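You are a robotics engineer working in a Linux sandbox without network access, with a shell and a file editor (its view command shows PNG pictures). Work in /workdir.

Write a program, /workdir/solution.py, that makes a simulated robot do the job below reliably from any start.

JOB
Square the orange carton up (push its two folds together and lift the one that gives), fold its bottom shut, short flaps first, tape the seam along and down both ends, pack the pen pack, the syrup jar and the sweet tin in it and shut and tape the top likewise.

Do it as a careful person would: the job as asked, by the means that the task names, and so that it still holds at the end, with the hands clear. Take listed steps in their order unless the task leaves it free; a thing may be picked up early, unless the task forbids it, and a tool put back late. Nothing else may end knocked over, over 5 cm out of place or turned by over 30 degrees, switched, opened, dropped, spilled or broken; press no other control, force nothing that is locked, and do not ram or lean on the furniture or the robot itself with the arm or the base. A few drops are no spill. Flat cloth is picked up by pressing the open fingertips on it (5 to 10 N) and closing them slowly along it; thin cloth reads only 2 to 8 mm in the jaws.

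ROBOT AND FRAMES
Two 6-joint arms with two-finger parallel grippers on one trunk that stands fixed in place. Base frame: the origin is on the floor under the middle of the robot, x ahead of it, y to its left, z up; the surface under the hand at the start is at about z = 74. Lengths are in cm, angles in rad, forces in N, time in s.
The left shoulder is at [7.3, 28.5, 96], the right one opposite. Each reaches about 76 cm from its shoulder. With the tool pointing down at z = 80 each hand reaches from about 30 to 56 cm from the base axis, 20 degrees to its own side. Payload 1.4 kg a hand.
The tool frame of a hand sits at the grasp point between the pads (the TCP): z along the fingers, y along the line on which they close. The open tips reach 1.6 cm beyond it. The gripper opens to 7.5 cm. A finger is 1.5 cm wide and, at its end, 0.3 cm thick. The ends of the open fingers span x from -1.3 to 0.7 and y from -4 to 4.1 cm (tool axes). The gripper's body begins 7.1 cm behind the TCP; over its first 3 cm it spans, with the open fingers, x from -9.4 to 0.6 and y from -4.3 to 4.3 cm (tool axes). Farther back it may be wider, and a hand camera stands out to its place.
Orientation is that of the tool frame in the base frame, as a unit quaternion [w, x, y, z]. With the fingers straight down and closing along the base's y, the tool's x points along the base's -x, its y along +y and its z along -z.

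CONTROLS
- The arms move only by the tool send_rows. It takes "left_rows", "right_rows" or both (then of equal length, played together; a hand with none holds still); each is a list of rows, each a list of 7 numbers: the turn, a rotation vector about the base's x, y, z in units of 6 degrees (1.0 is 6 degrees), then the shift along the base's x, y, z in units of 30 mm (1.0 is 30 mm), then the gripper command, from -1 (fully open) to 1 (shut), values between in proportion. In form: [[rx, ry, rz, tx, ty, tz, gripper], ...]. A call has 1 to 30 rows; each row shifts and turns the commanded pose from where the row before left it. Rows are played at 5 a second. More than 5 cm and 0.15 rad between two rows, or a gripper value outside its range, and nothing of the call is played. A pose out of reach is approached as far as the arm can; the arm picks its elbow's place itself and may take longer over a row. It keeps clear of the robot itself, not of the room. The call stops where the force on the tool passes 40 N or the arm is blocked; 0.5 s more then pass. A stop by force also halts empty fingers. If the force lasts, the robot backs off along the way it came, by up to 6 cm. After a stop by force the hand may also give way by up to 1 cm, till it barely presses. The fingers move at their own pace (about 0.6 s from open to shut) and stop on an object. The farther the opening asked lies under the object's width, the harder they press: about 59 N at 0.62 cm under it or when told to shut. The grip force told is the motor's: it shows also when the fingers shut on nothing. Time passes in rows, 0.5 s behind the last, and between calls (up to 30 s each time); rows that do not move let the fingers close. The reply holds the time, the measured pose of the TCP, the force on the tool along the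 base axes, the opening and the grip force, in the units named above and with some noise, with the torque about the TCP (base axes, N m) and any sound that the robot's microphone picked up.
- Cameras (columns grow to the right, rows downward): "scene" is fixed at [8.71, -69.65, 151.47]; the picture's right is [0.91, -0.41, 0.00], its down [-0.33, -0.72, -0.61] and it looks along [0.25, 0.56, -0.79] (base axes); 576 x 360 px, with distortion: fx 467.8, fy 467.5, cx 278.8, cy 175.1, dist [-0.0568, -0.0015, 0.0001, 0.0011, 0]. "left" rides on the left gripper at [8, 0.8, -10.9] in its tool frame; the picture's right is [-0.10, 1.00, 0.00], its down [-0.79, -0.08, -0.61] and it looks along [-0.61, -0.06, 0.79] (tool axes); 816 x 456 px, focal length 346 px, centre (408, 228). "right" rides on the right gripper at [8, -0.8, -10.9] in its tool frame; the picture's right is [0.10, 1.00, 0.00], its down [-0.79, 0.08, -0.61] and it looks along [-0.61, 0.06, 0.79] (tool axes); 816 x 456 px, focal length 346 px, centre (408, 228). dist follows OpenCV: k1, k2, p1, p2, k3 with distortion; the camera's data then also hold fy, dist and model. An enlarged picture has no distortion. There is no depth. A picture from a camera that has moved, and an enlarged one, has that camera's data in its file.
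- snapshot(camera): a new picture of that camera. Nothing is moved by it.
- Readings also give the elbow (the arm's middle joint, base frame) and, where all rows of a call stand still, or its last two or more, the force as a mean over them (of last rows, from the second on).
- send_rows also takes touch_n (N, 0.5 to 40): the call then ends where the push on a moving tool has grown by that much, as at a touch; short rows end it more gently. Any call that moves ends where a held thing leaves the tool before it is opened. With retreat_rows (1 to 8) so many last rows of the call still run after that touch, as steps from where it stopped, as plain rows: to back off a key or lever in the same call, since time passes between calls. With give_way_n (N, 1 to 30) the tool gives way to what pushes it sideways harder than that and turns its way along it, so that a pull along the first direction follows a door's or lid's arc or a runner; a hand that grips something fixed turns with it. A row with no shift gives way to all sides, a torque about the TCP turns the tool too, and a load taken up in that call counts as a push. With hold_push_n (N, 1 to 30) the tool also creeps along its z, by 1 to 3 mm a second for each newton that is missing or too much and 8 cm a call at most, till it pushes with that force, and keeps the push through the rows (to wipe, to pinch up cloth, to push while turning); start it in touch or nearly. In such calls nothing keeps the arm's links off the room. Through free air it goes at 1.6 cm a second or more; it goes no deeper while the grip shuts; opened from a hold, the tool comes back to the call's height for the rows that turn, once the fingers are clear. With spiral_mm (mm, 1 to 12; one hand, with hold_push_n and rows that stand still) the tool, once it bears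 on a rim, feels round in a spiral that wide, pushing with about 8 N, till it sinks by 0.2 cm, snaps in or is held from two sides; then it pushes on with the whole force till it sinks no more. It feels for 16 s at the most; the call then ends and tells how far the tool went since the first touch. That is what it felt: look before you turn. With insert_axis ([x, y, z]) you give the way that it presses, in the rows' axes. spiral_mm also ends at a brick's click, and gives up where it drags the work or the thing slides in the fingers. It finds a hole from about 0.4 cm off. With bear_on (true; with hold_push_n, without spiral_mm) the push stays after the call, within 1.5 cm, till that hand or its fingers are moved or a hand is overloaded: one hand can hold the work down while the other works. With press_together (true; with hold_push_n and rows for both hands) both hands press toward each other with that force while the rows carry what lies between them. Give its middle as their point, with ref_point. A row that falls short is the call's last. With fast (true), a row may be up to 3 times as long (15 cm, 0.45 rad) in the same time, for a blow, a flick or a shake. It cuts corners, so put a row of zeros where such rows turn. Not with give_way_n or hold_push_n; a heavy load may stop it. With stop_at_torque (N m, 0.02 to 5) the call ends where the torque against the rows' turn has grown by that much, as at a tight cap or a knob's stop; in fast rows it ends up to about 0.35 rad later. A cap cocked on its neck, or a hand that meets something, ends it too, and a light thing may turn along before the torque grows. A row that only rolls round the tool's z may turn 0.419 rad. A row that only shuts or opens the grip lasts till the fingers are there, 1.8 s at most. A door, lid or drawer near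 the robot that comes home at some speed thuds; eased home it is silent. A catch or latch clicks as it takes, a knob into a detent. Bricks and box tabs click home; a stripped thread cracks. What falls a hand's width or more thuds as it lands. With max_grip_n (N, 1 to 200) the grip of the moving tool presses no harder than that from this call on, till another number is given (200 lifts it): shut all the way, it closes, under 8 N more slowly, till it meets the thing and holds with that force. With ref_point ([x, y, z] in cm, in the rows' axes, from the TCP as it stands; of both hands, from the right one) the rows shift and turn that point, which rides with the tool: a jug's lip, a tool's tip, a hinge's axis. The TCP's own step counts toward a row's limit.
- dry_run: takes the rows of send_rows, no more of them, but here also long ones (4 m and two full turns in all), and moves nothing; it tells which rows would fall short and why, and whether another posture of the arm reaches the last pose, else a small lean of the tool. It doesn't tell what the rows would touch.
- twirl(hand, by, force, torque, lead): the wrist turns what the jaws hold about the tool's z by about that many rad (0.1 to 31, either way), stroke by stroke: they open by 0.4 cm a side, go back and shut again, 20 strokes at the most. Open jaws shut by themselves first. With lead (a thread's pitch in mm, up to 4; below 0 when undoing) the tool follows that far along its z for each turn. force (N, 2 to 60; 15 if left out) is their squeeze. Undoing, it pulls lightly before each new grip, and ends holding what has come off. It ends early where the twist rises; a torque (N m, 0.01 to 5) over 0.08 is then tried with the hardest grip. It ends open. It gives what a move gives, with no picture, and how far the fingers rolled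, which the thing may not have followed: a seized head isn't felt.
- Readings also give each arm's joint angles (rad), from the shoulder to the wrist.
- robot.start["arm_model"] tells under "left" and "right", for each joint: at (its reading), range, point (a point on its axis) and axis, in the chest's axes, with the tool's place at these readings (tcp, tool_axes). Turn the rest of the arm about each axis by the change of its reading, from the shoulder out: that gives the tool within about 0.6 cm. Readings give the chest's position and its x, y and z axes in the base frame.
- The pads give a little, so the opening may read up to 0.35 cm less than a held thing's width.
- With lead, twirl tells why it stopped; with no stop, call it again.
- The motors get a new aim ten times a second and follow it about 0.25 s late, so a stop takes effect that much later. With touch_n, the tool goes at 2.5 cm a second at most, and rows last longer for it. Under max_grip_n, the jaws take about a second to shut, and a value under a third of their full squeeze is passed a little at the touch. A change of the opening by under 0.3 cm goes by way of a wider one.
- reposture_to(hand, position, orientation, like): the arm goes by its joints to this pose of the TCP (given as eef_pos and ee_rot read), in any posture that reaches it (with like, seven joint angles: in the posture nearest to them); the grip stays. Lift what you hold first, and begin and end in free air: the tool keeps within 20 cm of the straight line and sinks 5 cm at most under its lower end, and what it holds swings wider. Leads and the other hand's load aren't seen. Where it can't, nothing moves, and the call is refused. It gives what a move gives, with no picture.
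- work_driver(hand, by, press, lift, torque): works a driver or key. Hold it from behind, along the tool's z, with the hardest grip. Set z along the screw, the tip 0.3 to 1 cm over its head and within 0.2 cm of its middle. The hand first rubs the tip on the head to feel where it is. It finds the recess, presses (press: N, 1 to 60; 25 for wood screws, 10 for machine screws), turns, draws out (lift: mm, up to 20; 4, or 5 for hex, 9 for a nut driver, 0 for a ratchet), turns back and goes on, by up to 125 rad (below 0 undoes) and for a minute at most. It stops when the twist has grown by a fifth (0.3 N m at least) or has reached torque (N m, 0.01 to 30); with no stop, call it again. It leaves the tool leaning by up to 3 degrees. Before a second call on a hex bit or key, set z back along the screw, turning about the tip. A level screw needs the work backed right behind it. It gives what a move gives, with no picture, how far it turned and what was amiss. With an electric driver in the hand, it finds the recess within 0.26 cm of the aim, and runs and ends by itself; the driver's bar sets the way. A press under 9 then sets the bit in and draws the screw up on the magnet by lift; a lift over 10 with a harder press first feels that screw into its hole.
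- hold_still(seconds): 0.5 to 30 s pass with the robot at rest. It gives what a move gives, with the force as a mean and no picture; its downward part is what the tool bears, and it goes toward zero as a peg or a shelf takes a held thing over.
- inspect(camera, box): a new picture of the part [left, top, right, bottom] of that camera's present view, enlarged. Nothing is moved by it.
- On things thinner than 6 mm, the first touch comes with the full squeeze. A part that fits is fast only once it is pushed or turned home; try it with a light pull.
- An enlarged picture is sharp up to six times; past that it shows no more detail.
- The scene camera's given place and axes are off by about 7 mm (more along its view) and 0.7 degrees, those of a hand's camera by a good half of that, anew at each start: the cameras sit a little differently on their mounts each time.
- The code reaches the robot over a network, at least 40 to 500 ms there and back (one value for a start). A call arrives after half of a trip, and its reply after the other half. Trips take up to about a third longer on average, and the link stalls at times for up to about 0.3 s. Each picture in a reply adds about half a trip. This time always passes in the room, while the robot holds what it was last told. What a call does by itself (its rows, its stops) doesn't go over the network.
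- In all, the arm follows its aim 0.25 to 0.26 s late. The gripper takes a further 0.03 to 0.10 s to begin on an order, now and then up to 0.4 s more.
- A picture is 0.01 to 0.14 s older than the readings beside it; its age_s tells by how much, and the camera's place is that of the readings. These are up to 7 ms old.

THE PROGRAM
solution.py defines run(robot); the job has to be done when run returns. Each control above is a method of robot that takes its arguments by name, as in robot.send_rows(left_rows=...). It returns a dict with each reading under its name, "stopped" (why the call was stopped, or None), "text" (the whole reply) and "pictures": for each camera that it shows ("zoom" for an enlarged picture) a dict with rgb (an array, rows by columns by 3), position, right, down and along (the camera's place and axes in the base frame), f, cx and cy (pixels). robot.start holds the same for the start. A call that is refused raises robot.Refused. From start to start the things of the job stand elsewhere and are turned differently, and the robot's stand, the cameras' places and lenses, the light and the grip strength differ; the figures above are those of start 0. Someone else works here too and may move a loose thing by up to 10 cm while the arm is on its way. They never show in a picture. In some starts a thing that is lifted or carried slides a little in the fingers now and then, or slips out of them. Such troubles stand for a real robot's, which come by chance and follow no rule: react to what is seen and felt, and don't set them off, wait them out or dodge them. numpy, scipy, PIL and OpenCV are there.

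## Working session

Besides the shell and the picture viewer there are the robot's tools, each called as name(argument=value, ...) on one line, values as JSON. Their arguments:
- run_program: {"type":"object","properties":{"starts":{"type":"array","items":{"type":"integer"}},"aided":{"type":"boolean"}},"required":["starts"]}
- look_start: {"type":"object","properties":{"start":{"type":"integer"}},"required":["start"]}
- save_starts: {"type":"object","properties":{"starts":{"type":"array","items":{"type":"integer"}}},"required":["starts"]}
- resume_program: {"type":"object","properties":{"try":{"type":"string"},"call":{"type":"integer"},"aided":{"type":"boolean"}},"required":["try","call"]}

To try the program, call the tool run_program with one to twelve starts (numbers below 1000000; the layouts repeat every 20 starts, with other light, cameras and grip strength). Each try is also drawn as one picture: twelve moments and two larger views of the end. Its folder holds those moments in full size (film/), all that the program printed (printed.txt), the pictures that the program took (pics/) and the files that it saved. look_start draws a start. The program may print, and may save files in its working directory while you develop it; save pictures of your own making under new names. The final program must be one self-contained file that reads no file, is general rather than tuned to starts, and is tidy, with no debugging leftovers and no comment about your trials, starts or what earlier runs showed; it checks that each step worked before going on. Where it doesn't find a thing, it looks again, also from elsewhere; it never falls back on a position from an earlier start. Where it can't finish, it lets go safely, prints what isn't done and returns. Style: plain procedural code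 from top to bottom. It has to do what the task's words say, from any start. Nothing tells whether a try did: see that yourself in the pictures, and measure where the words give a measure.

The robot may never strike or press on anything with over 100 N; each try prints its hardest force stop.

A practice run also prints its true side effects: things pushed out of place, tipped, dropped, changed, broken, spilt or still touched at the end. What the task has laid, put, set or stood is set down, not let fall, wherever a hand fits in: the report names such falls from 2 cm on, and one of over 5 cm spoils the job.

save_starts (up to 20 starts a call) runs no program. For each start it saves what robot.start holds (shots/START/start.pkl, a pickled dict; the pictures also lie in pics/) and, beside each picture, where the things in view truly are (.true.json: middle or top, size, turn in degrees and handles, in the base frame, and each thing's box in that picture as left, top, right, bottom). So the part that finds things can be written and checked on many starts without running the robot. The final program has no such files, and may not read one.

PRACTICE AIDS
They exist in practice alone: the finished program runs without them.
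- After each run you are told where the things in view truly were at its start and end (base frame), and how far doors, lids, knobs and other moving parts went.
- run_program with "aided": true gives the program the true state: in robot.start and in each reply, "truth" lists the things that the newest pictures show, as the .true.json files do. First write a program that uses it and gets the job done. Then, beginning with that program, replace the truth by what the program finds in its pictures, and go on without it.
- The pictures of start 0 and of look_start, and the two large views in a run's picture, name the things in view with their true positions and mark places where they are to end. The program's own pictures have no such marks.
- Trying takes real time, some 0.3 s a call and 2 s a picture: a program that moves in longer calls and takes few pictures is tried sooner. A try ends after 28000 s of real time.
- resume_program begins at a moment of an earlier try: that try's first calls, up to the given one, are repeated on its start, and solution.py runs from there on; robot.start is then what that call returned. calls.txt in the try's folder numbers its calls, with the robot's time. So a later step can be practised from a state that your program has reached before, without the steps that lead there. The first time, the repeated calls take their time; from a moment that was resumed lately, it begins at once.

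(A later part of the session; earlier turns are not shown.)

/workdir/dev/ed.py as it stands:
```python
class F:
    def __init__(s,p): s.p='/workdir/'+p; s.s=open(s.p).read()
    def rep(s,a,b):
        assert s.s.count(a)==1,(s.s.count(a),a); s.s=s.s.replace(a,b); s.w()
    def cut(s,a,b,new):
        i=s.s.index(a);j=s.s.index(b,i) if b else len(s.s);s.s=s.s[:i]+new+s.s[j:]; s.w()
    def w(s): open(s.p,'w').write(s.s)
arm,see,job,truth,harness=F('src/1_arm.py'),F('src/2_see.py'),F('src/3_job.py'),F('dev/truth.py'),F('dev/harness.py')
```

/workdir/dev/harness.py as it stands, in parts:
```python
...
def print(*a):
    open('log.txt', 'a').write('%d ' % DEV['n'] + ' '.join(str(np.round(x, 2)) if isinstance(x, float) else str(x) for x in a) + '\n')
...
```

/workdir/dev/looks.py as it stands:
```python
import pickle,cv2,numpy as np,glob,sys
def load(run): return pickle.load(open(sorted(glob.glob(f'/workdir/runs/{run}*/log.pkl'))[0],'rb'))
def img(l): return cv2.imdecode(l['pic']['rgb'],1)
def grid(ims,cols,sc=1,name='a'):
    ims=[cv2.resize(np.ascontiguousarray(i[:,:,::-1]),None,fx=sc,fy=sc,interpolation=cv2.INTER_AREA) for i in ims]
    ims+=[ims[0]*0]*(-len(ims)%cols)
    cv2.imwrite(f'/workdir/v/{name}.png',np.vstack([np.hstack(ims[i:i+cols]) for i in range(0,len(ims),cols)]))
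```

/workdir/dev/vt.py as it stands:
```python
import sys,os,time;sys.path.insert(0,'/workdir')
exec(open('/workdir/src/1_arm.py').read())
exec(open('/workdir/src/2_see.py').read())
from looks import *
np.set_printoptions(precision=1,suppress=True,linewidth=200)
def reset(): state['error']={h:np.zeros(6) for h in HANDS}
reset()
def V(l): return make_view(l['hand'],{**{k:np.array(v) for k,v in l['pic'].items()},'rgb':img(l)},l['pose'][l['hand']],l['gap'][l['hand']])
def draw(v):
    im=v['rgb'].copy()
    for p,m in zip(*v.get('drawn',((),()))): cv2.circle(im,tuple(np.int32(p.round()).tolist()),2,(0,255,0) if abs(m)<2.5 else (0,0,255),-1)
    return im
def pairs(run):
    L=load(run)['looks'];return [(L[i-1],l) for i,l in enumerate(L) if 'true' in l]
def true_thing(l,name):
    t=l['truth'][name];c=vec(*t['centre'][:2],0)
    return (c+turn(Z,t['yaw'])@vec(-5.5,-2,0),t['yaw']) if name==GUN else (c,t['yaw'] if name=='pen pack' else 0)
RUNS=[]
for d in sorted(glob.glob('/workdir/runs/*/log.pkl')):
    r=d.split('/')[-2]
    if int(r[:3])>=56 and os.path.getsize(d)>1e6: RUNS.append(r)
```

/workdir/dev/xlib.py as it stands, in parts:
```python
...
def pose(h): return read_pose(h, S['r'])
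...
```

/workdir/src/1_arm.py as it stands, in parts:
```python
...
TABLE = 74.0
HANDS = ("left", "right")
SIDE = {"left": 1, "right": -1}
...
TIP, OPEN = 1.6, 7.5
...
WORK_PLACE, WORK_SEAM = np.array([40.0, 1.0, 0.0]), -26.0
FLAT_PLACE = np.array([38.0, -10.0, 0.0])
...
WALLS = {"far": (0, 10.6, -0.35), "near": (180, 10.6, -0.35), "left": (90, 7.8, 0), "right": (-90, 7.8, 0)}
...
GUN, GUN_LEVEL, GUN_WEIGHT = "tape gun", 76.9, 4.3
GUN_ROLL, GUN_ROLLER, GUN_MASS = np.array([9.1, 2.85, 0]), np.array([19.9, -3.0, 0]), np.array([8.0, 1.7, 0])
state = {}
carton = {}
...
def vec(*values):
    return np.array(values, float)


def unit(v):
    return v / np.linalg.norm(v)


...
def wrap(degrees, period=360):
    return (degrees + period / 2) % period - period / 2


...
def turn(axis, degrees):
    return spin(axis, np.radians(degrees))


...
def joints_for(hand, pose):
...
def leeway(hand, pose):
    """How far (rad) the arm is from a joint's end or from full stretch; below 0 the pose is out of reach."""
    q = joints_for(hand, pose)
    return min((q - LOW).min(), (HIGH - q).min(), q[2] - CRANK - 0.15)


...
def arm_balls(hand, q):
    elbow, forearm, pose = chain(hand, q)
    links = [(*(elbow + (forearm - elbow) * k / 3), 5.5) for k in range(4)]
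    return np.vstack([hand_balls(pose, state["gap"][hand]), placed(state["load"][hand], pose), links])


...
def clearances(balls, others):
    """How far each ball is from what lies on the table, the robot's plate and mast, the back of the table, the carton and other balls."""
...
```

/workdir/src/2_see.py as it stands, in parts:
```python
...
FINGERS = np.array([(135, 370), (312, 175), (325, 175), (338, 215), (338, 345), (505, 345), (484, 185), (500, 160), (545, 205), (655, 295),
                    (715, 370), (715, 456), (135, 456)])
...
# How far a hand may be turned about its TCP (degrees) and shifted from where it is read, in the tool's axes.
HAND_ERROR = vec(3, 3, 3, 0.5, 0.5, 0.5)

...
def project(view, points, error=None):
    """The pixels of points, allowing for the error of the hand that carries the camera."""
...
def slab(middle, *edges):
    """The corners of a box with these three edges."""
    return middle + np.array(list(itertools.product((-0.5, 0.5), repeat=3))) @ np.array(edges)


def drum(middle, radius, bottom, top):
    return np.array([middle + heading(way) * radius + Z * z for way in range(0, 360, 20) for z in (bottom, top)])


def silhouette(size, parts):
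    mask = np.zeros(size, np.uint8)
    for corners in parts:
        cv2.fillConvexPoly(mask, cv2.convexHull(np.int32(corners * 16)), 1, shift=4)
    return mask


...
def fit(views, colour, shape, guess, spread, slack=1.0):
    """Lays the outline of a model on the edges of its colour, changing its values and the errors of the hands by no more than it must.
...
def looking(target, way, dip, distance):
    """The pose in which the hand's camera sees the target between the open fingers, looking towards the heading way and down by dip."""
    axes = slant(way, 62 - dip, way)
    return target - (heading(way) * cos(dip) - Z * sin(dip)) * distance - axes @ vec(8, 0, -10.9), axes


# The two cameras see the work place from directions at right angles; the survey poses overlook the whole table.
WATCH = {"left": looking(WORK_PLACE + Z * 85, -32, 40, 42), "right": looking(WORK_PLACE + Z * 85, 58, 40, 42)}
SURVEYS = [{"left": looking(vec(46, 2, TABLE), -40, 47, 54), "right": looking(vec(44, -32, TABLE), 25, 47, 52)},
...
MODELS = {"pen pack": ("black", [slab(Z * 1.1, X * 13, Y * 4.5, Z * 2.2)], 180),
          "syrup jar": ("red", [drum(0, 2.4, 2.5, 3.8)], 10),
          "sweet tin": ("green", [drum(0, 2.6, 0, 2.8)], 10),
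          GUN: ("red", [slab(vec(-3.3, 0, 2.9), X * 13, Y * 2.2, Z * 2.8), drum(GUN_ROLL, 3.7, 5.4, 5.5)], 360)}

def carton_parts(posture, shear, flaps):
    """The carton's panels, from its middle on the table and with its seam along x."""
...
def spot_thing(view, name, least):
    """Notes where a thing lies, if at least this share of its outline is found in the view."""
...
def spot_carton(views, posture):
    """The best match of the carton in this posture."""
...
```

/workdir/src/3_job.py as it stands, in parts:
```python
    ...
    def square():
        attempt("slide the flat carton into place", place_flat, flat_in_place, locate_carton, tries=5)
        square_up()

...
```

View /workdir/v/a.png

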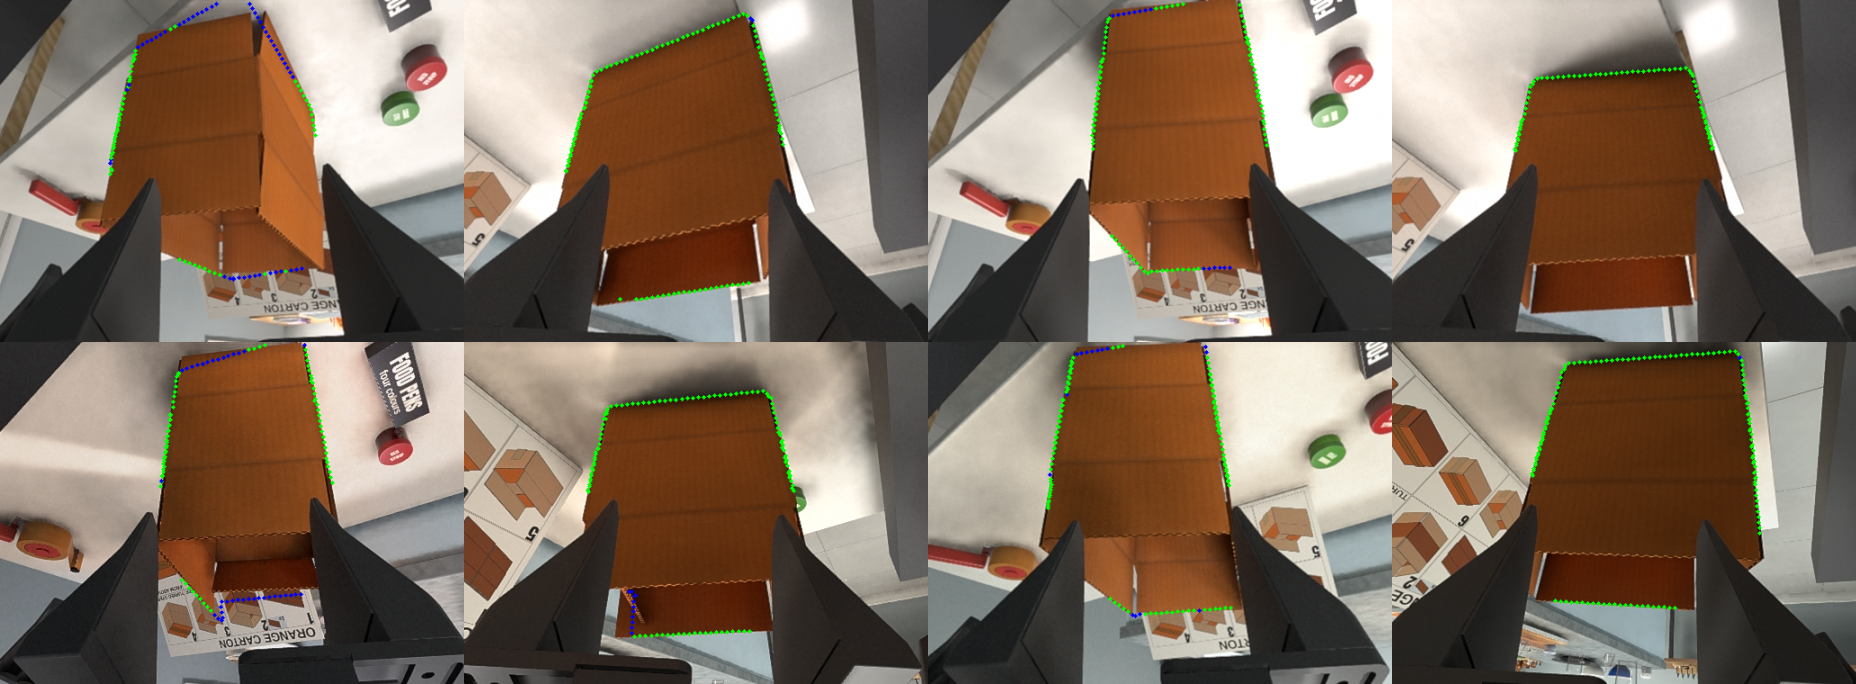

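```bash
cd /workdir && cat > /tmp/a.py <<'E'
from vt import *
from collections import defaultdict
for r in ('062_start12','062_start6','062_start5','062_start19'):
  G=defaultdict(list);L=load(r)['looks'];flat=[l['true'] for l in L if 'true' in l][0]
  for i,l in enumerate(L):
    v=None
    if l['kind']=='close':
        n=l['name'];pl,yaw=true_thing(l,n);v=V(l);c,parts,_=MODELS[n];key='close '+n[:3]
        s,_,e=fit([v],c,lambda:parts,vec(*pl[:2],yaw),vec(.01,.01,.01),np.r_[[.01]*3,[3]*3])
    else:
        t=flat if i<6 else l.get('true') or (L[i+1].get('true') if i+1<len(L) else None)
        if t is None: continue
        p=t['posture'];key='survey%d'%(i//2) if i<6 else 'survey0' if p=='flat' else 'watch'
        v=V(l);sh=t.get('shear',0)*(-1 if p in('tube','upright') else 1);parts=carton_parts(p,sh,{**dict.fromkeys(WALLS,0),**t})
        s,_,e=fit([v],'orange',lambda:parts,vec(*t['centre'][:2],t['seam']),vec(.01,.01,.01),3)
    if s>.8: G[l['hand'],key].append(np.r_[e[0,:3],e[0,3:],v['pose'][1]@e[0,3:]])
  print(r)
  for k in sorted(G):
    m=np.median(G[k],0);print(' ',k[0][0],k[1],len(G[k]),m[:3],'tool',m[3:6],'base',m[6:])
E
./py /tmp/a.py | sed 's/  */ /g'
```

```text
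062_start12
 l close swe 1 [-0. 0. -0.] tool [ 0. 0.6 -0.2] base [0.3 0.6 0.2]
 l close syr 2 [-0. -0. -0.] tool [-0.2 0.5 -0.2] base [0.4 0.3 0.2]
 l survey0 3 [-0.3 0.5 -0.8] tool [ 0.4 0.5 -0.2] base [0. 0.6 0.1]
 l survey1 1 [-0.8 -1.7 0.2] tool [-0. 0.4 0.9] base [ 0.1 0.4 -0.9]
 l survey2 1 [-1.5 -0.9 -0.8] tool [-0.4 0.3 0.6] base [ 0.3 0.4 -0.6]
 l watch 23 [-0.3 0.5 -0.4] tool [ 0. 0.5 -0.2] base [0.2 0.5 0.2]
 r close tap 4 [0. 0. 0.] tool [ 0.4 -0.2 -0.3] base [-0.3 0. 0.3]
 r survey0 3 [-2.4 1.3 0.7] tool [ 0.3 -0.6 0.7] base [ 0.1 -0.6 -0.8]
 r survey1 1 [1.8 1.4 0.9] tool [ 0.8 1. -0.3] base [-0.1 1.3 0.1]
 r survey2 1 [-2. 2.8 0.6] tool [-0.2 -0.6 1.1] base [ 0.3 -0.7 -1.1]
 r watch 23 [0.6 1.2 0.8] tool [ 0.6 -0.2 -0.2] base [-0.1 -0.6 -0.1]
062_start6
 l close pen 1 [0. 0. 0.] tool [ 0.6 0.6 -0.3] base [ 0.5 0.8 -0.1]
 l close swe 1 [-0. 0. 0.] tool [ 0.6 1.1 -0.3] base [ 0.1 1.3 -0.1]
 l close syr 2 [-0. -0. -0.] tool [-0.1 1.2 -0.4] base [0.7 1. 0.4]
 l survey0 3 [-2.7 1.1 1.4] tool [ 0.6 1. -0.7] base [0. 1.3 0.5]
 l survey1 1 [-3.6 -3.4 1.2] tool [0.2 0.2 0.6] base [-0.1 0.2 -0.7]
 l survey2 1 [-2.9 -3.4 1.5] tool [-0.3 0.2 0.3] base [ 0.3 0.3 -0.3]
 l watch 35 [-3. 0.1 1.9] tool [ 0. 0.9 -0.3] base [0.3 0.8 0.3]
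 r close tap 4 [ 0. -0. -0.] tool [ 0.1 0.2 -1.5] base [-0.3 -0.5 1.4]
 r survey0 3 [-0.2 -2.1 -0.8] tool [ 1.2 -1.3 -0.7] base [-0.6 -1.7 0.4]
 r survey1 1 [-0.1 -1.2 0.6] tool [-0.1 -0. -0. ] base [ 0. -0. 0.]
 r survey2 1 [-1.4 -2.9 -0.3] tool [ 0.8 -1.6 0.7] base [-1. -1.4 -0.8]
 r watch 36 [ 0.5 -2.3 -0.3] tool [ 0.8 -0.1 -1.2] base [-0.5 -1.1 0.8]
062_start5
 l close swe 1 [ 0. -0. -0.] tool [-0.2 -0.9 -0.6] base [-0.5 -0.8 0.6]
 l survey0 4 [ 0.7 -3.4 -0.3] tool [-0.4 -0.5 -0.8] base [-0.2 -0.5 0.8]
 l survey1 1 [ 3.3 -0.4 -1.1] tool [ 0.2 -0.7 -0.2] base [-0.1 -0.8 0.2]
 l survey2 1 [ 3.4 0.8 -1. ] tool [ 0.8 -0.6 -0. ] base [-0.6 -0.8 -0.1]
 l watch 13 [ 1.6 -2.9 -1.1] tool [-0.2 -2. -0. ] base [-1.1 -1.6 0.1]
 r survey0 4 [-5.9 0.2 2.8] tool [-0.3 0.6 0.8] base [ 0.3 0.8 -0.7]
 r survey1 1 [-3.3 5.5 1.3] tool [-0.2 1.4 0. ] base [1. 1. 0.]
 r survey2 1 [-6.5 3.1 2.1] tool [-0.8 0.2 1.3] base [ 1. -0. -1.2]
 r watch 13 [-2.8 4.3 2.7] tool [ 0.9 0.1 -0. ] base [-0.5 -0.8 -0.3]
062_start19
 l close swe 1 [-0. -0. 0.] tool [ 0.3 -0.4 -0.7] base [-0.6 0. 0.6]
 l close syr 1 [-0. -0. -0.] tool [ 0.3 -0.6 -0.4] base [-0.7 -0.1 0.3]
 l survey0 3 [-1. -2.5 -2.7] tool [ 0.8 -0.8 -0.9] base [-1.3 0. 0.8]
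 l survey1 1 [ 1.8 2.5 -2.4] tool [-1.2 0.5 -0.8] base [1. 0.6 0.9]
 l survey2 1 [ 0.1 1.8 -2.7] tool [-0.7 -0.8 -0.8] base [ 0.8 -0.5 0.9]
 l watch 22 [ 0.5 -2.1 -2.6] tool [ 0.5 -0.8 -0.6] base [-1. -0.4 0.4]
 r close tap 1 [-0. 0. -0.] tool [ 0.2 -0. -1.4] base [0.1 0.1 1.4]
 r survey0 3 [ 0. 2.5 -0.5] tool [ 0.5 -0.7 -1. ] base [-0.4 -1.1 0.8]
 r survey1 1 [ 1. 0.7 -1.3] tool [ 0.3 -0.5 -0.2] base [-0.5 -0.2 0.2]
 r survey2 1 [-0.1 2.7 -0.7] tool [-0.1 -1. -0.2] base [-0.1 -1. 0.2]
 r watch 22 [ 2.5 0.8 -0.2] tool [ 0.8 -0. -1. ] base [-0.5 -0.9 0.6]
```

```bash
cd /workdir && cat > /tmp/a.py <<'E'
from vt import *
ims=[]
for r in ('062_start12','062_start6','062_start5','062_start19'):
  L=load(r)['looks']
  for h in HANDS:
    m=np.max([img(l) for l in L if l['hand']==h and l['gap'][h]>7.4],axis=0)
    im=m[110:400,250:570].copy()
    im[::50,::5]=(255,0,0);im[::5,::50]=(255,0,0);ims.append(im)
grid(ims,4,1.4)
E
./py /tmp/a.py
```

```text
(no output)
```

View /workdir/v/a.png

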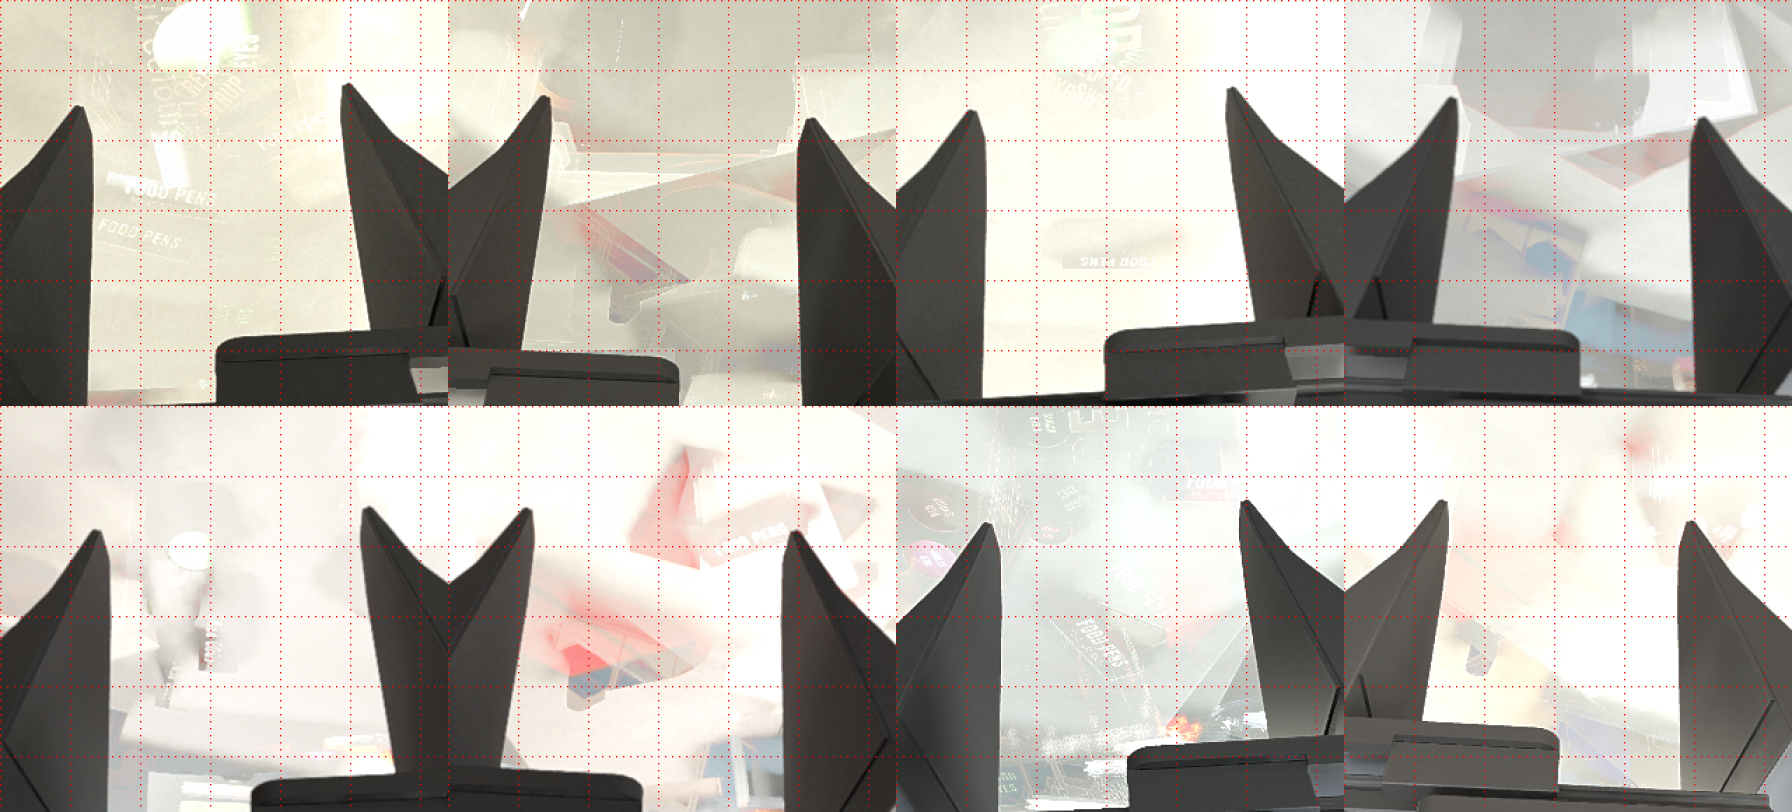

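```bash
cd /workdir && cat > /tmp/a.py <<'E'
from vt import *
def tips(v,m):
    g=m.max(2).astype(np.float32);out=[]
    pos,ax=v['pose']
    for s in (-1,1):
        p=pos+ax@vec(0.2,s*3.9,1.6);q=project(v,p)
        x0,y0=np.int32(q)-35;w=g[y0:y0+70,x0:x0+70];d=w<(np.percentile(w,5)+np.percentile(w,60))/2
        ys,xs=np.nonzero(d);k=ys<=ys.min()+3;out.append((q,vec(xs[k].mean()+x0,ys.min()+y0),p))
    return out
for r in ('062_start12','062_start6','062_start5','062_start19','062_start0','062_start4','068_start1'):
  L=load(r)['looks']
  for h in HANDS:
    ls=[l for l in L if l['hand']==h and l['gap'][h]>7.4]
    m=np.max([img(l) for l in ls],axis=0);v=V(ls[0]);T=tips(v,m);pos,ax=v['pose']
    # shift of the camera in tool axes that explains the tips
    J=np.array([np.concatenate([project(v,p,np.r_[0,0,0,e*.1])-q for q,o,p in T])*10 for e in np.eye(3)]).T
    d=np.concatenate([o-q for q,o,p in T]);s=np.linalg.lstsq(J,d,rcond=None)[0]
    print(r[4:],h[0],(v['position']-pos)@ax,v['f'],v['cx'],v['cy'],'res',d,'shift',s)
E
./py /tmp/a.py | sed 's/  */ /g'
```

```text
start12 l [ 7.9 0.8 -11. ] 346.4 408.0 228.0 res [-11.7 -13.3 -1.3 -13.8] shift [-0.9 0.2 0.4]
start12 r [ 8. -0.9 -10.8] 346.4 408.0 228.0 res [ 0.7 -8.8 8. -8.3] shift [-0.6 -0.1 0.3]
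start6 l [ 8.1 0.7 -11.1] 346.4 408.0 228.0 res [-15.8 -11.1 -10.3 -11.9] shift [-0.7 0.5 0.1]
start6 r [ 8.1 -0.8 -10.8] 346.4 408.0 228.0 res [11.4 -9.4 8.3 -9.7] shift [-0.2 -0.4 -0.4]
start5 l [ 7.9 0.8 -11. ] 346.4 408.0 228.0 res [ 1.1 -1.6 13.1 -2.3] shift [-0.5 -0.3 0.8]
start5 r [ 8. -0.8 -10.8] 346.4 408.0 228.0 res [-10.6 -5.5 -1.5 -4.6] shift [-0.5 0.3 0.5]
start19 l [ 8. 0.7 -11. ] 346.4 408.0 228.0 res [-5.6 -7.7 -1.8 -8.2] shift [-0.5 0.1 0.1]
start19 r [ 8.1 -0.8 -10.9] 346.4 408.0 228.0 res [ 4.2 -12.2 -0.4 -11.9] shift [-0.2 -0.1 -0.6]
start0 l [ 8. 0.8 -11. ] 346.4 408.0 228.0 res [ -2.4 -11.2 -0.9 -11.7] shift [-0.5 0. -0.2]
start0 r [ 8. -0.8 -10.8] 346.4 408.0 228.0 res [ -0.8 -12.8 2.1 -11. ] shift [-0.5 0. -0.1]
start4 l [ 8. 0.8 -11. ] 346.4 408.0 228.0 res [ 2.8 -8.2 7.9 -9.1] shift [-0.5 -0.3 0.1]
start4 r [ 8.1 -0.7 -10.9] 346.4 408.0 228.0 res [ 8.2 -3.8 16. -5.3] shift [-0.5 -0.5 0.4]
start1 l [ 8. 0.8 -11. ] 346.4 408.0 228.0 res [-4.6 -1.5 -6.6 -1.4] shift [ 0. 0.2 -0.2]
start1 r [ 8. -0.7 -10.8] 346.4 408.0 228.0 res [-9.4 -5.4 -0.4 -4.6] shift [-0.5 0.3 0.5]
```

```bash
cd /workdir && cat > /tmp/a.py <<'E'
from vt import *
state.update(gap=dict.fromkeys(HANDS,OPEN),load={h:np.zeros((0,4)) for h in HANDS})
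for h,ways in (('left',(-32,-45,-60)),('right',(58,45))):
  for way in ways:
    for dip in (40,50,60):
      o=[]
      for d in (42,46,50,54,58):
        p=looking(WORK_PLACE+Z*85,way,dip,d);q=joints_for(h,p)
        o.append('%d:%.2f/%.0f'%(d,leeway(h,p),clearances(arm_balls(h,q),np.zeros((0,4)))[1:3].min()))
      print(h[0],way,dip,*o)
E
./py /tmp/a.py
```

```text
l -32 40 42:0.28/13 46:0.15/13 50:0.00/13 54:-0.15/11 58:-0.32/10
l -32 50 42:-0.01/15 46:-0.15/14 50:-0.30/14 54:-0.48/13 58:-0.74/13
l -32 60 42:-0.55/17 46:-0.69/17 50:-0.85/15 54:-1.05/14 58:-1.24/14
l -45 40 42:0.29/14 46:0.16/15 50:0.01/16 54:-0.13/16 58:-0.29/16
l -45 50 42:-0.01/15 46:-0.14/15 50:-0.29/16 54:-0.47/16 58:-0.72/16
l -45 60 42:-0.54/18 46:-0.69/18 50:-0.84/16 54:-1.05/15 58:-1.23/15
l -60 40 42:0.24/16 46:0.10/16 50:-0.05/16 54:-0.22/15 58:-0.40/15
l -60 50 42:-0.04/16 46:-0.18/16 50:-0.34/16 54:-0.54/17 58:-0.85/20
l -60 60 42:-0.61/19 46:-0.68/19 50:-0.90/17 54:-1.10/16 58:-1.29/16
r 58 40 42:0.27/16 46:0.13/16 50:-0.01/16 54:-0.17/16 58:-0.34/15
r 58 50 42:-0.04/16 46:-0.17/16 50:-0.33/16 54:-0.53/17 58:-0.83/19
r 58 60 42:-0.60/19 46:-0.77/19 50:-0.96/16 54:-1.14/15 58:-1.31/16
r 45 40 42:0.30/14 46:0.17/15 50:0.04/15 54:-0.11/15 58:-0.26/16
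r 45 50 42:-0.01/15 46:-0.14/15 50:-0.29/15 54:-0.47/15 58:-0.76/15
r 45 60 42:-0.60/18 46:-0.72/18 50:-0.92/15 54:-1.10/15 58:-1.28/15
```

```bash
cd /workdir && cat > dev/synth.py <<'E'
from vt import *
from multiprocessing import Pool
CAM={'left':(vec(8,.8,-10.9),vec(-.1,1,0),vec(-.79,-.08,-.61),vec(-.61,-.06,.79)),'right':(vec(8,-.8,-10.9),vec(.1,1,0),vec(-.79,.08,-.61),vec(-.61,.06,.79))}
def sview(h,pose,err,parts):
    c=CAM[h];v=dict(position=pose[0]+pose[1]@c[0],right=pose[1]@unit(c[1]),down=pose[1]@unit(c[2]),along=pose[1]@unit(c[3]),f=346,cx=408,cy=228,pose=pose,error=np.zeros(6))
    hid=cv2.fillPoly(np.zeros((456,816),np.uint8),[FINGERS],1);v['free']=cv2.dilate(hid,np.ones((17,17)))[:,::SIDE[h]]==0
    v['orange']=cv2.GaussianBlur(np.float32(silhouette((456,816),[project(v,p,err) for p in parts])*(1-hid[:,::SIDE[h]])),(0,0),1)
    return v
def test(c):
    W={h:looking(WORK_PLACE+Z*x[0],*x[1:]) for h,x in zip(HANDS,c)};rg=np.random.default_rng(1);R=[]
    for k in range(24):
        t=vec(40,1,-26,2,0,0)+rg.normal(size=6)*vec(1,1,4,5,2,2);fl=dict(near=(0,90)[k%2],far=(0,0,0,90)[k%4])
        parts=[(p+rg.normal(size=p.shape)*.08)@turn(Z,t[2]).T+vec(*t[:2],TABLE) for p in carton_parts('inverted',t[3],{**{w:a+rg.normal()*2 for w,a in fl.items()},'left':t[4],'right':t[5]})]
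        vs=[sview(h,W[h],rg.normal(size=6)*vec(2.3,2.3,2,0,0,0),parts) for h in HANDS]
        s,v,e=fit(vs,'orange',lambda s,l,r:carton_parts('inverted',s,{**fl,'left':l,'right':r}),vec(40,1,-26,0,0,0),vec(5,5,15,8,20,20))
        R.append(np.r_[s*10,(v-t)[:4]])
    print(c,[round(leeway(h,W[h]),2) for h in HANDS],np.sqrt(np.mean(np.square(R),0)),flush=True)
if __name__=='__main__':
  Pool(2).map(test,[((85,-32,40,42),(85,58,40,42)),((83,-32,38,46),(86,58,38,46)),((84,-32,33,50),(86,58,33,50)),((84,-55,36,47),(86,58,38,46)),((84,-55,36,47),(85,35,36,47)),((84,-32,36,47),(85,35,36,47)),((84,-65,33,49),(85,25,33,50)),((84,-5,36,47),(85,35,36,47)),((84,-5,36,47),(85,85,36,47)),((85,-55,30,53),(86,35,30,53))])
E
./py dev/synth.py
```

```text
((84, -32, 33, 50), (86, 58, 33, 50)) [np.float64(0.17), np.float64(0.09)] [9.7 0.4 0.3 0.7 1.3]
((85, -32, 40, 42), (85, 58, 40, 42)) [np.float64(0.28), np.float64(0.27)] [9.7 0.2 0.2 0.7 1.3]
((84, -55, 36, 47), (86, 58, 38, 46)) [np.float64(0.21), np.float64(0.14)] [9.7 0.3 0.3 0.4 0.5]
((83, -32, 38, 46), (86, 58, 38, 46)) [np.float64(0.27), np.float64(0.14)] [9.7 0.3 0.3 0.6 0.9]
((84, -55, 36, 47), (85, 35, 36, 47)) [np.float64(0.21), np.float64(0.23)] [9.7 0.4 0.2 0.6 0.7]
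((84, -65, 33, 49), (85, 25, 33, 50)) [np.float64(0.11), np.float64(0.11)] [9.7 0.3 0.2 0.5 0.3]
((84, -32, 36, 47), (85, 35, 36, 47)) [np.float64(0.24), np.float64(0.23)] [9.7 0.3 0.3 0.8 1. ]
((84, -5, 36, 47), (85, 35, 36, 47)) [np.float64(0.04), np.float64(0.23)] [9.7 0.4 0.3 1.1 0.8]
((84, -5, 36, 47), (85, 85, 36, 47)) [np.float64(0.04), np.float64(-0.08)] [9.7 0.3 0.2 0.7 1. ]
((85, -55, 30, 53), (86, 35, 30, 53)) [np.float64(-0.03), np.float64(0.06)] [9.7 0.4 0.2 0.5 0.4]
```

```bash
cd /workdir && cat > /tmp/a.py <<'E'
from vt import *
seen=set();R={GUN:[],'syrup jar':[],'sweet tin':[],'pen pack':[]};ims=[]
for r in RUNS[::-1]:
  L=load(r)['looks']
  if r[4:] in seen or L[0]['kind']!='survey' or 'gap' not in L[0] or not any('true' in l for l in L): continue
  seen.add(r[4:]);t=[l['true'] for l in L if 'true' in l][0]
  for l in L[:6]:
    v=V(l);s,_,e=fit([v],'orange',lambda:carton_parts('flat',0,0),vec(*t['centre'][:2],t['seam']),vec(.01,.01,.01),1.5)
    if s<.8 or len(v['drawn'][1])<50: continue
    v['error']=e[0]
    for n in R:
      if n not in l['seen'] or (n==GUN)!=(l['hand']=='right'): continue
      pl,yaw=true_thing(l,n)
      sh,g={GUN:(lambda a,b,y,w,h,hx,hy,hr:[slab(vec((a+b)/2,y,2.9),X*(b-a),Y*w,Z*h),drum(vec(hx,hy,0),hr,5.4,5.5)],[-9.8,3.2,0,2.2,2.8,9.1,2.85,3.7]),
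        'syrup jar':(lambda x,y,r,b:[drum(vec(x,y,0),r,b,3.8)],[0,0,2.4,2.5]),'sweet tin':(lambda x,y,r,b:[drum(vec(x,y,0),r,b,2.8)],[0,0,2.6,0]),
        'pen pack':(lambda x,y,a,b:[slab(vec(x,y,1.1),X*a,Y*b,Z*2.2)],[0,0,13,4.5])}[n]
      s,p,_=fit([v],MODELS[n][0],sh,np.r_[pl[:2],yaw,g],np.r_[.01,.01,.01,[1]*len(g)],.01)
      if s>.6: R[n].append(np.r_[s,p[3:]])
np.set_printoptions(precision=2)
print(seen)
for n in R: print(n,len(R[n]),np.median(R[n],0),np.std(R[n],0))
E
./py /tmp/a.py
```

```text
{'start4', 'start13', 'start1', 'start0', 'start6', 'start19', 'start5', 'start12'}
tape gun 18 [ 0.92 -9.8   2.85  0.3   1.92  2.8   8.75  2.95  3.53] [0.03 0.24 0.3  0.48 0.14 0.14 0.42 0.43 0.14]
syrup jar 14 [0.87 0.05 0.17 2.33 2.49] [0.05 0.22 0.27 0.05 0.17]
sweet tin 16 [0.88 0.18 0.26 2.5  0.14] [0.07 0.27 0.18 0.06 0.08]
pen pack 20 [ 0.83  0.01  0.11 12.84  4.31] [0.09 0.32 0.42 0.27 0.16]
```

```bash
cd /workdir && cat > /tmp/e.py <<'E'
from ed import *
see.rep('slab(vec(-3.3, 0, 2.9), X * 13, Y * 2.2, Z * 2.8), drum(GUN_ROLL, 3.7, 5.4, 5.5)','slab(vec(-3.3, 0, 2.9), X * 12.8, Y * 2, Z * 2.7), drum(GUN_ROLL, 3.6, 5.4, 5.5)')
see.rep('vec(3, 3, 3, 0.5, 0.5, 0.5)','vec(2.5, 2.5, 2.5, 0.7, 0.7, 0.7)')
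see.rep('looking(WORK_PLACE + Z * 85, -32, 40, 42), "right": looking(WORK_PLACE + Z * 85, 58, 40, 42)','looking(WORK_PLACE + Z * 84, -55, 36, 47), "right": looking(WORK_PLACE + Z * 85.5, 50, 37, 46)')
see.rep('from directions at right angles;','from either side;')
E
./py /tmp/e.py; cat > dev/vthings.py <<'E'
from vt import *
from multiprocessing import Pool
def one(r):
  L=load(r)['looks'];R=[];reset()
  carton.update(dict.fromkeys(WALLS,0),centre=FLAT_PLACE,seam=0)
  s,v,e=spot_carton([V(L[0]),V(L[1])],'flat');state['error']=dict(zip(HANDS,e))
  t=[l['true'] for l in L if 'true' in l][0];print(r,round(s,2),v[:3]-[*t['centre'][:2],t['seam']])
  for i,l in enumerate(L):
    if l['kind'] not in('close','survey') and i%9: continue
    v=V(l)
    for n in MODELS:
      if (n==GUN)!=(l['hand']=='right') or n not in l['truth']: continue
      spot_thing(v,n,.5);s,p=v['share'];pl,yaw=true_thing(l,n)
      R.append((r,i,l['kind'] if l.get('name',n)==n else 'other',n,n in l['seen'],s,np.linalg.norm(p[:2]-pl[:2]),wrap(p[2]-yaw,MODELS[n][2])))
  return R
R=sum(Pool(2).map(one,[r for r in RUNS if r[:3]=='062' or r in('068_start1','058_start13')]),[]);pickle.dump(R,open('/tmp/R.pkl','wb'))
for n in MODELS:
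  for k in('close','survey'):
    A=[x for x in R if x[3]==n and x[2]==k and x[4]]
    print(n,k,' '.join('%d/%.1f'%(x[5]*100,x[6])+('/%d'%x[7] if MODELS[n][2]>10 and abs(x[7])>4 else '') for x in sorted(A,key=lambda x:x[5])))
  print('  false',[(x[0],x[1],round(float(x[5]),2),round(float(x[6]))) for x in R if x[3]==n and (x[6]>6 or abs(x[7])>20) and x[5]>.45])
E
time ./py dev/vthings.py
```

```text
062_start12 0.97 [-0.1 -0.3 -0.2]
062_start4 0.96 [-0.3 -0.  -0.7]
068_start1 0.96 [ 0.3  0.4 -0.6]
062_start0 0.93 [-0.2 -0.1 -0.7]
062_start19 0.93 [ 0.6  0.6 -1.6]
062_start5 0.95 [ 0.1 -0.3  0.5]
062_start6 0.96 [ 0.4  0.5 -0. ]multiprocessing.pool.RemoteTraceback: 
"""
Traceback (most recent call last):
  File "/workdir/dev/vthings.py", line 7, in one
    t=[l['true'] for l in L if 'true' in l][0];print(r,round(s,2),v[:3]-[*t['centre'][:2],t['seam']])
      ~~~~~~~~~~~~~~~~~~~~~~~~~~~~~~~~~~~~~^^^
IndexError: list index out of range
"""

The above exception was the direct cause of the following exception:

Traceback (most recent call last):
  File "/workdir/dev/vthings.py", line 16, in <module>
    R=sum(Pool(2).map(one,[r for r in RUNS if r[:3]=='062' or r in('068_start1','058_start13')]),[]);pickle.dump(R,open('/tmp/R.pkl','wb'))
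          ~~~~~~~~~~~^^^^^^^^^^^^^^^^^^^^^^^^^^^^^^^^^^^^^^^^^^^^^^^^^^^^^^^^^^^^^^^^^^^^^^^^^^^
IndexError: list index out of range

real	0m17.442s
user	0m30.638s
sys	0m0.364s
```

```bash
cd /workdir && sed -i "s/^  t=\[l\['true'\].*$//" dev/vthings.py; time ./py dev/vthings.py
```

```text
pen pack close 64/4.1 73/0.7 79/1.0 82/4.8 82/0.8 84/0.6 89/0.9 93/0.4 96/0.6 97/1.2
pen pack survey 42/89.4/38 50/80.1/-31 51/92.6/72 52/86.0/-42 55/21.1/-89 63/2.4 64/4.2 71/1.4 72/0.6 74/6.5 76/2.1 78/3.7 78/3.4/-4 84/0.3 86/1.0 88/0.2 89/1.9 91/3.1 92/2.3 92/1.9 93/0.3 94/0.6 94/0.5 94/0.5 94/0.6 94/0.6 94/0.5 94/0.6 94/0.6 94/0.6 94/0.5
  false [('062_start0', 4, 0.55, 21), ('062_start12', 9, 0.53, 92), ('062_start12', 45, 0.55, 61), ('062_start12', 54, 0.55, 67), ('062_start12', 72, 0.58, 64), ('062_start19', 0, 0.53, 86), ('062_start4', 18, 0.57, 93), ('062_start4', 45, 0.52, 93), ('062_start5', 4, 0.74, 7), ('062_start5', 18, 0.55, 86), ('062_start5', 36, 0.47, 40), ('062_start6', 0, 0.52, 93), ('062_start6', 27, 0.58, 85), ('062_start6', 45, 0.56, 83), ('062_start6', 81, 0.56, 62), ('068_start1', 0, 0.5, 80), ('068_start1', 18, 0.48, 87)]
syrup jar close 85/1.0 92/1.1 94/0.7 94/0.4 94/0.4 94/0.4 94/0.3 94/0.4 94/0.4 94/0.4 94/0.4 94/0.4 94/0.4 95/0.8 95/0.4 95/0.5 95/1.0
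syrup jar survey 0/26.7 0/8.4 0/14.9 40/6.6 57/2.1 58/3.9 66/72.5 70/77.3 70/77.4 70/77.3 70/76.9 70/77.3 70/77.4 70/77.0 70/77.3 70/77.1 70/77.3 71/75.0 78/2.5 80/1.9 81/0.7 81/9.3 84/1.0 86/0.1 86/0.7 86/1.6 86/0.4 86/2.5 86/1.7 89/1.7 92/0.5
  false [('058_start13', 0, 0.71, 77), ('058_start13', 3, 0.71, 77), ('058_start13', 5, 0.71, 77), ('058_start13', 7, 0.71, 77), ('058_start13', 9, 0.71, 77), ('058_start13', 11, 0.71, 77), ('058_start13', 13, 0.71, 77), ('058_start13', 15, 0.71, 77), ('058_start13', 17, 0.71, 77), ('058_start13', 19, 0.71, 77), ('062_start0', 0, 0.67, 73), ('062_start12', 27, 0.74, 83), ('062_start12', 45, 0.71, 49), ('062_start12', 54, 0.67, 49), ('062_start12', 72, 0.75, 49), ('062_start19', 9, 0.65, 91), ('062_start19', 27, 0.68, 88), ('062_start19', 45, 0.69, 90), ('062_start19', 54, 0.74, 65), ('062_start4', 45, 0.75, 67), ('062_start5', 0, 0.71, 75), ('062_start5', 4, 0.81, 9), ('062_start5', 7, 0.65, 102), ('062_start6', 8, 0.71, 114), ('062_start6', 27, 0.73, 88), ('062_start6', 45, 0.69, 88), ('062_start6', 81, 0.64, 48)]
sweet tin close 64/0.4 72/0.5 74/0.2 78/0.7 89/0.5 92/0.8 95/1.4 95/1.0 95/0.4 95/0.1
sweet tin survey 0/2.4 0/16.6 0/30.9 0/36.4 44/3.7 65/1.0 70/2.5 76/5.9 83/0.4 84/0.4 84/0.4 85/2.7 88/0.4 88/0.4 88/0.4 88/0.4 88/0.4 88/0.4 88/0.4 88/0.4 88/0.3 88/1.1 88/0.7 88/1.1 88/1.2 88/2.2 88/0.7 88/3.5 89/0.6 89/2.2 91/4.0
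  false []
tape gun close 86/0.2 86/0.2 87/0.8 88/0.3 90/7.5/-41 90/0.3 91/6.3/-178 91/6.1/178 92/7.5/178 92/13.4/88 92/6.6/177 92/13.4/89 93/0.4 93/6.8/179 93/6.1/178 94/6.4/-179 94/0.5 94/0.6 95/6.2/-179 95/6.2/-179 95/0.3 96/6.6/179
tape gun survey 53/18.7/173 68/3.4 86/4.9 86/0.6 87/1.2 88/0.8 88/0.3 91/1.6 91/0.4 92/1.0 92/0.9 92/0.5 92/0.9 92/1.0 92/0.2 92/0.2 93/0.3 94/0.7 94/0.1 94/0.6 96/0.7
  false [('062_start0', 1, 0.53, 19), ('062_start12', 29, 0.93, 7), ('062_start12', 31, 0.94, 6), ('062_start12', 69, 0.92, 6), ('062_start12', 75, 0.96, 7), ('062_start19', 51, 0.93, 7), ('062_start19', 56, 0.93, 13), ('062_start19', 61, 0.93, 13), ('062_start4', 38, 0.92, 7), ('062_start6', 53, 0.91, 6), ('062_start6', 54, 0.95, 6), ('062_start6', 55, 0.95, 6), ('062_start6', 91, 0.94, 6), ('062_start6', 96, 0.9, 8)]
real	0m18.835s
user	0m34.472s
sys	0m0.307s
```

```bash
cd /workdir && cat > /tmp/a.py <<'E'
from vt import *
R=pickle.load(open('/tmp/R.pkl','rb'));ims=[]
for x in R:
    if x[2]=='close' and x[3] in('pen pack','sweet tin') and (x[5]<.73 or x[6]>2):
        l=load(x[0])['looks'][x[1]];v=V(l);c,parts,_=MODELS[x[3]];pl,yaw=true_thing(l,x[3])
        print(x[:2],fit([v],c,lambda:parts,vec(*pl[:2],yaw),vec(3,3,15),.4)[:2],pl,yaw)
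        ims+=[draw(v)[:360,150:666],np.dstack([np.uint8(v[c]*255)]*3)[:360,150:666]]
grid(ims,4,.8)
E
./py /tmp/a.py
```

```text
('062_start0', 6) (np.float64(0.7068965517241379), array([38.6,  0.9, -5.6])) [38.4  0.1  0. ] -3.0
('062_start12', 41) (np.float64(0.7835051546391752), array([41.4, 20. , -0.1])) [41.8 20.4  0. ] 1.0
('062_start4', 53) (np.float64(0.6), array([55.9, 23.4,  1.6])) [55.  23.4  0. ] 0
('062_start6', 70) (np.float64(0.746031746031746), array([58.5, 19.9,  1.3])) [58.1 20.6  0. ] 0
```

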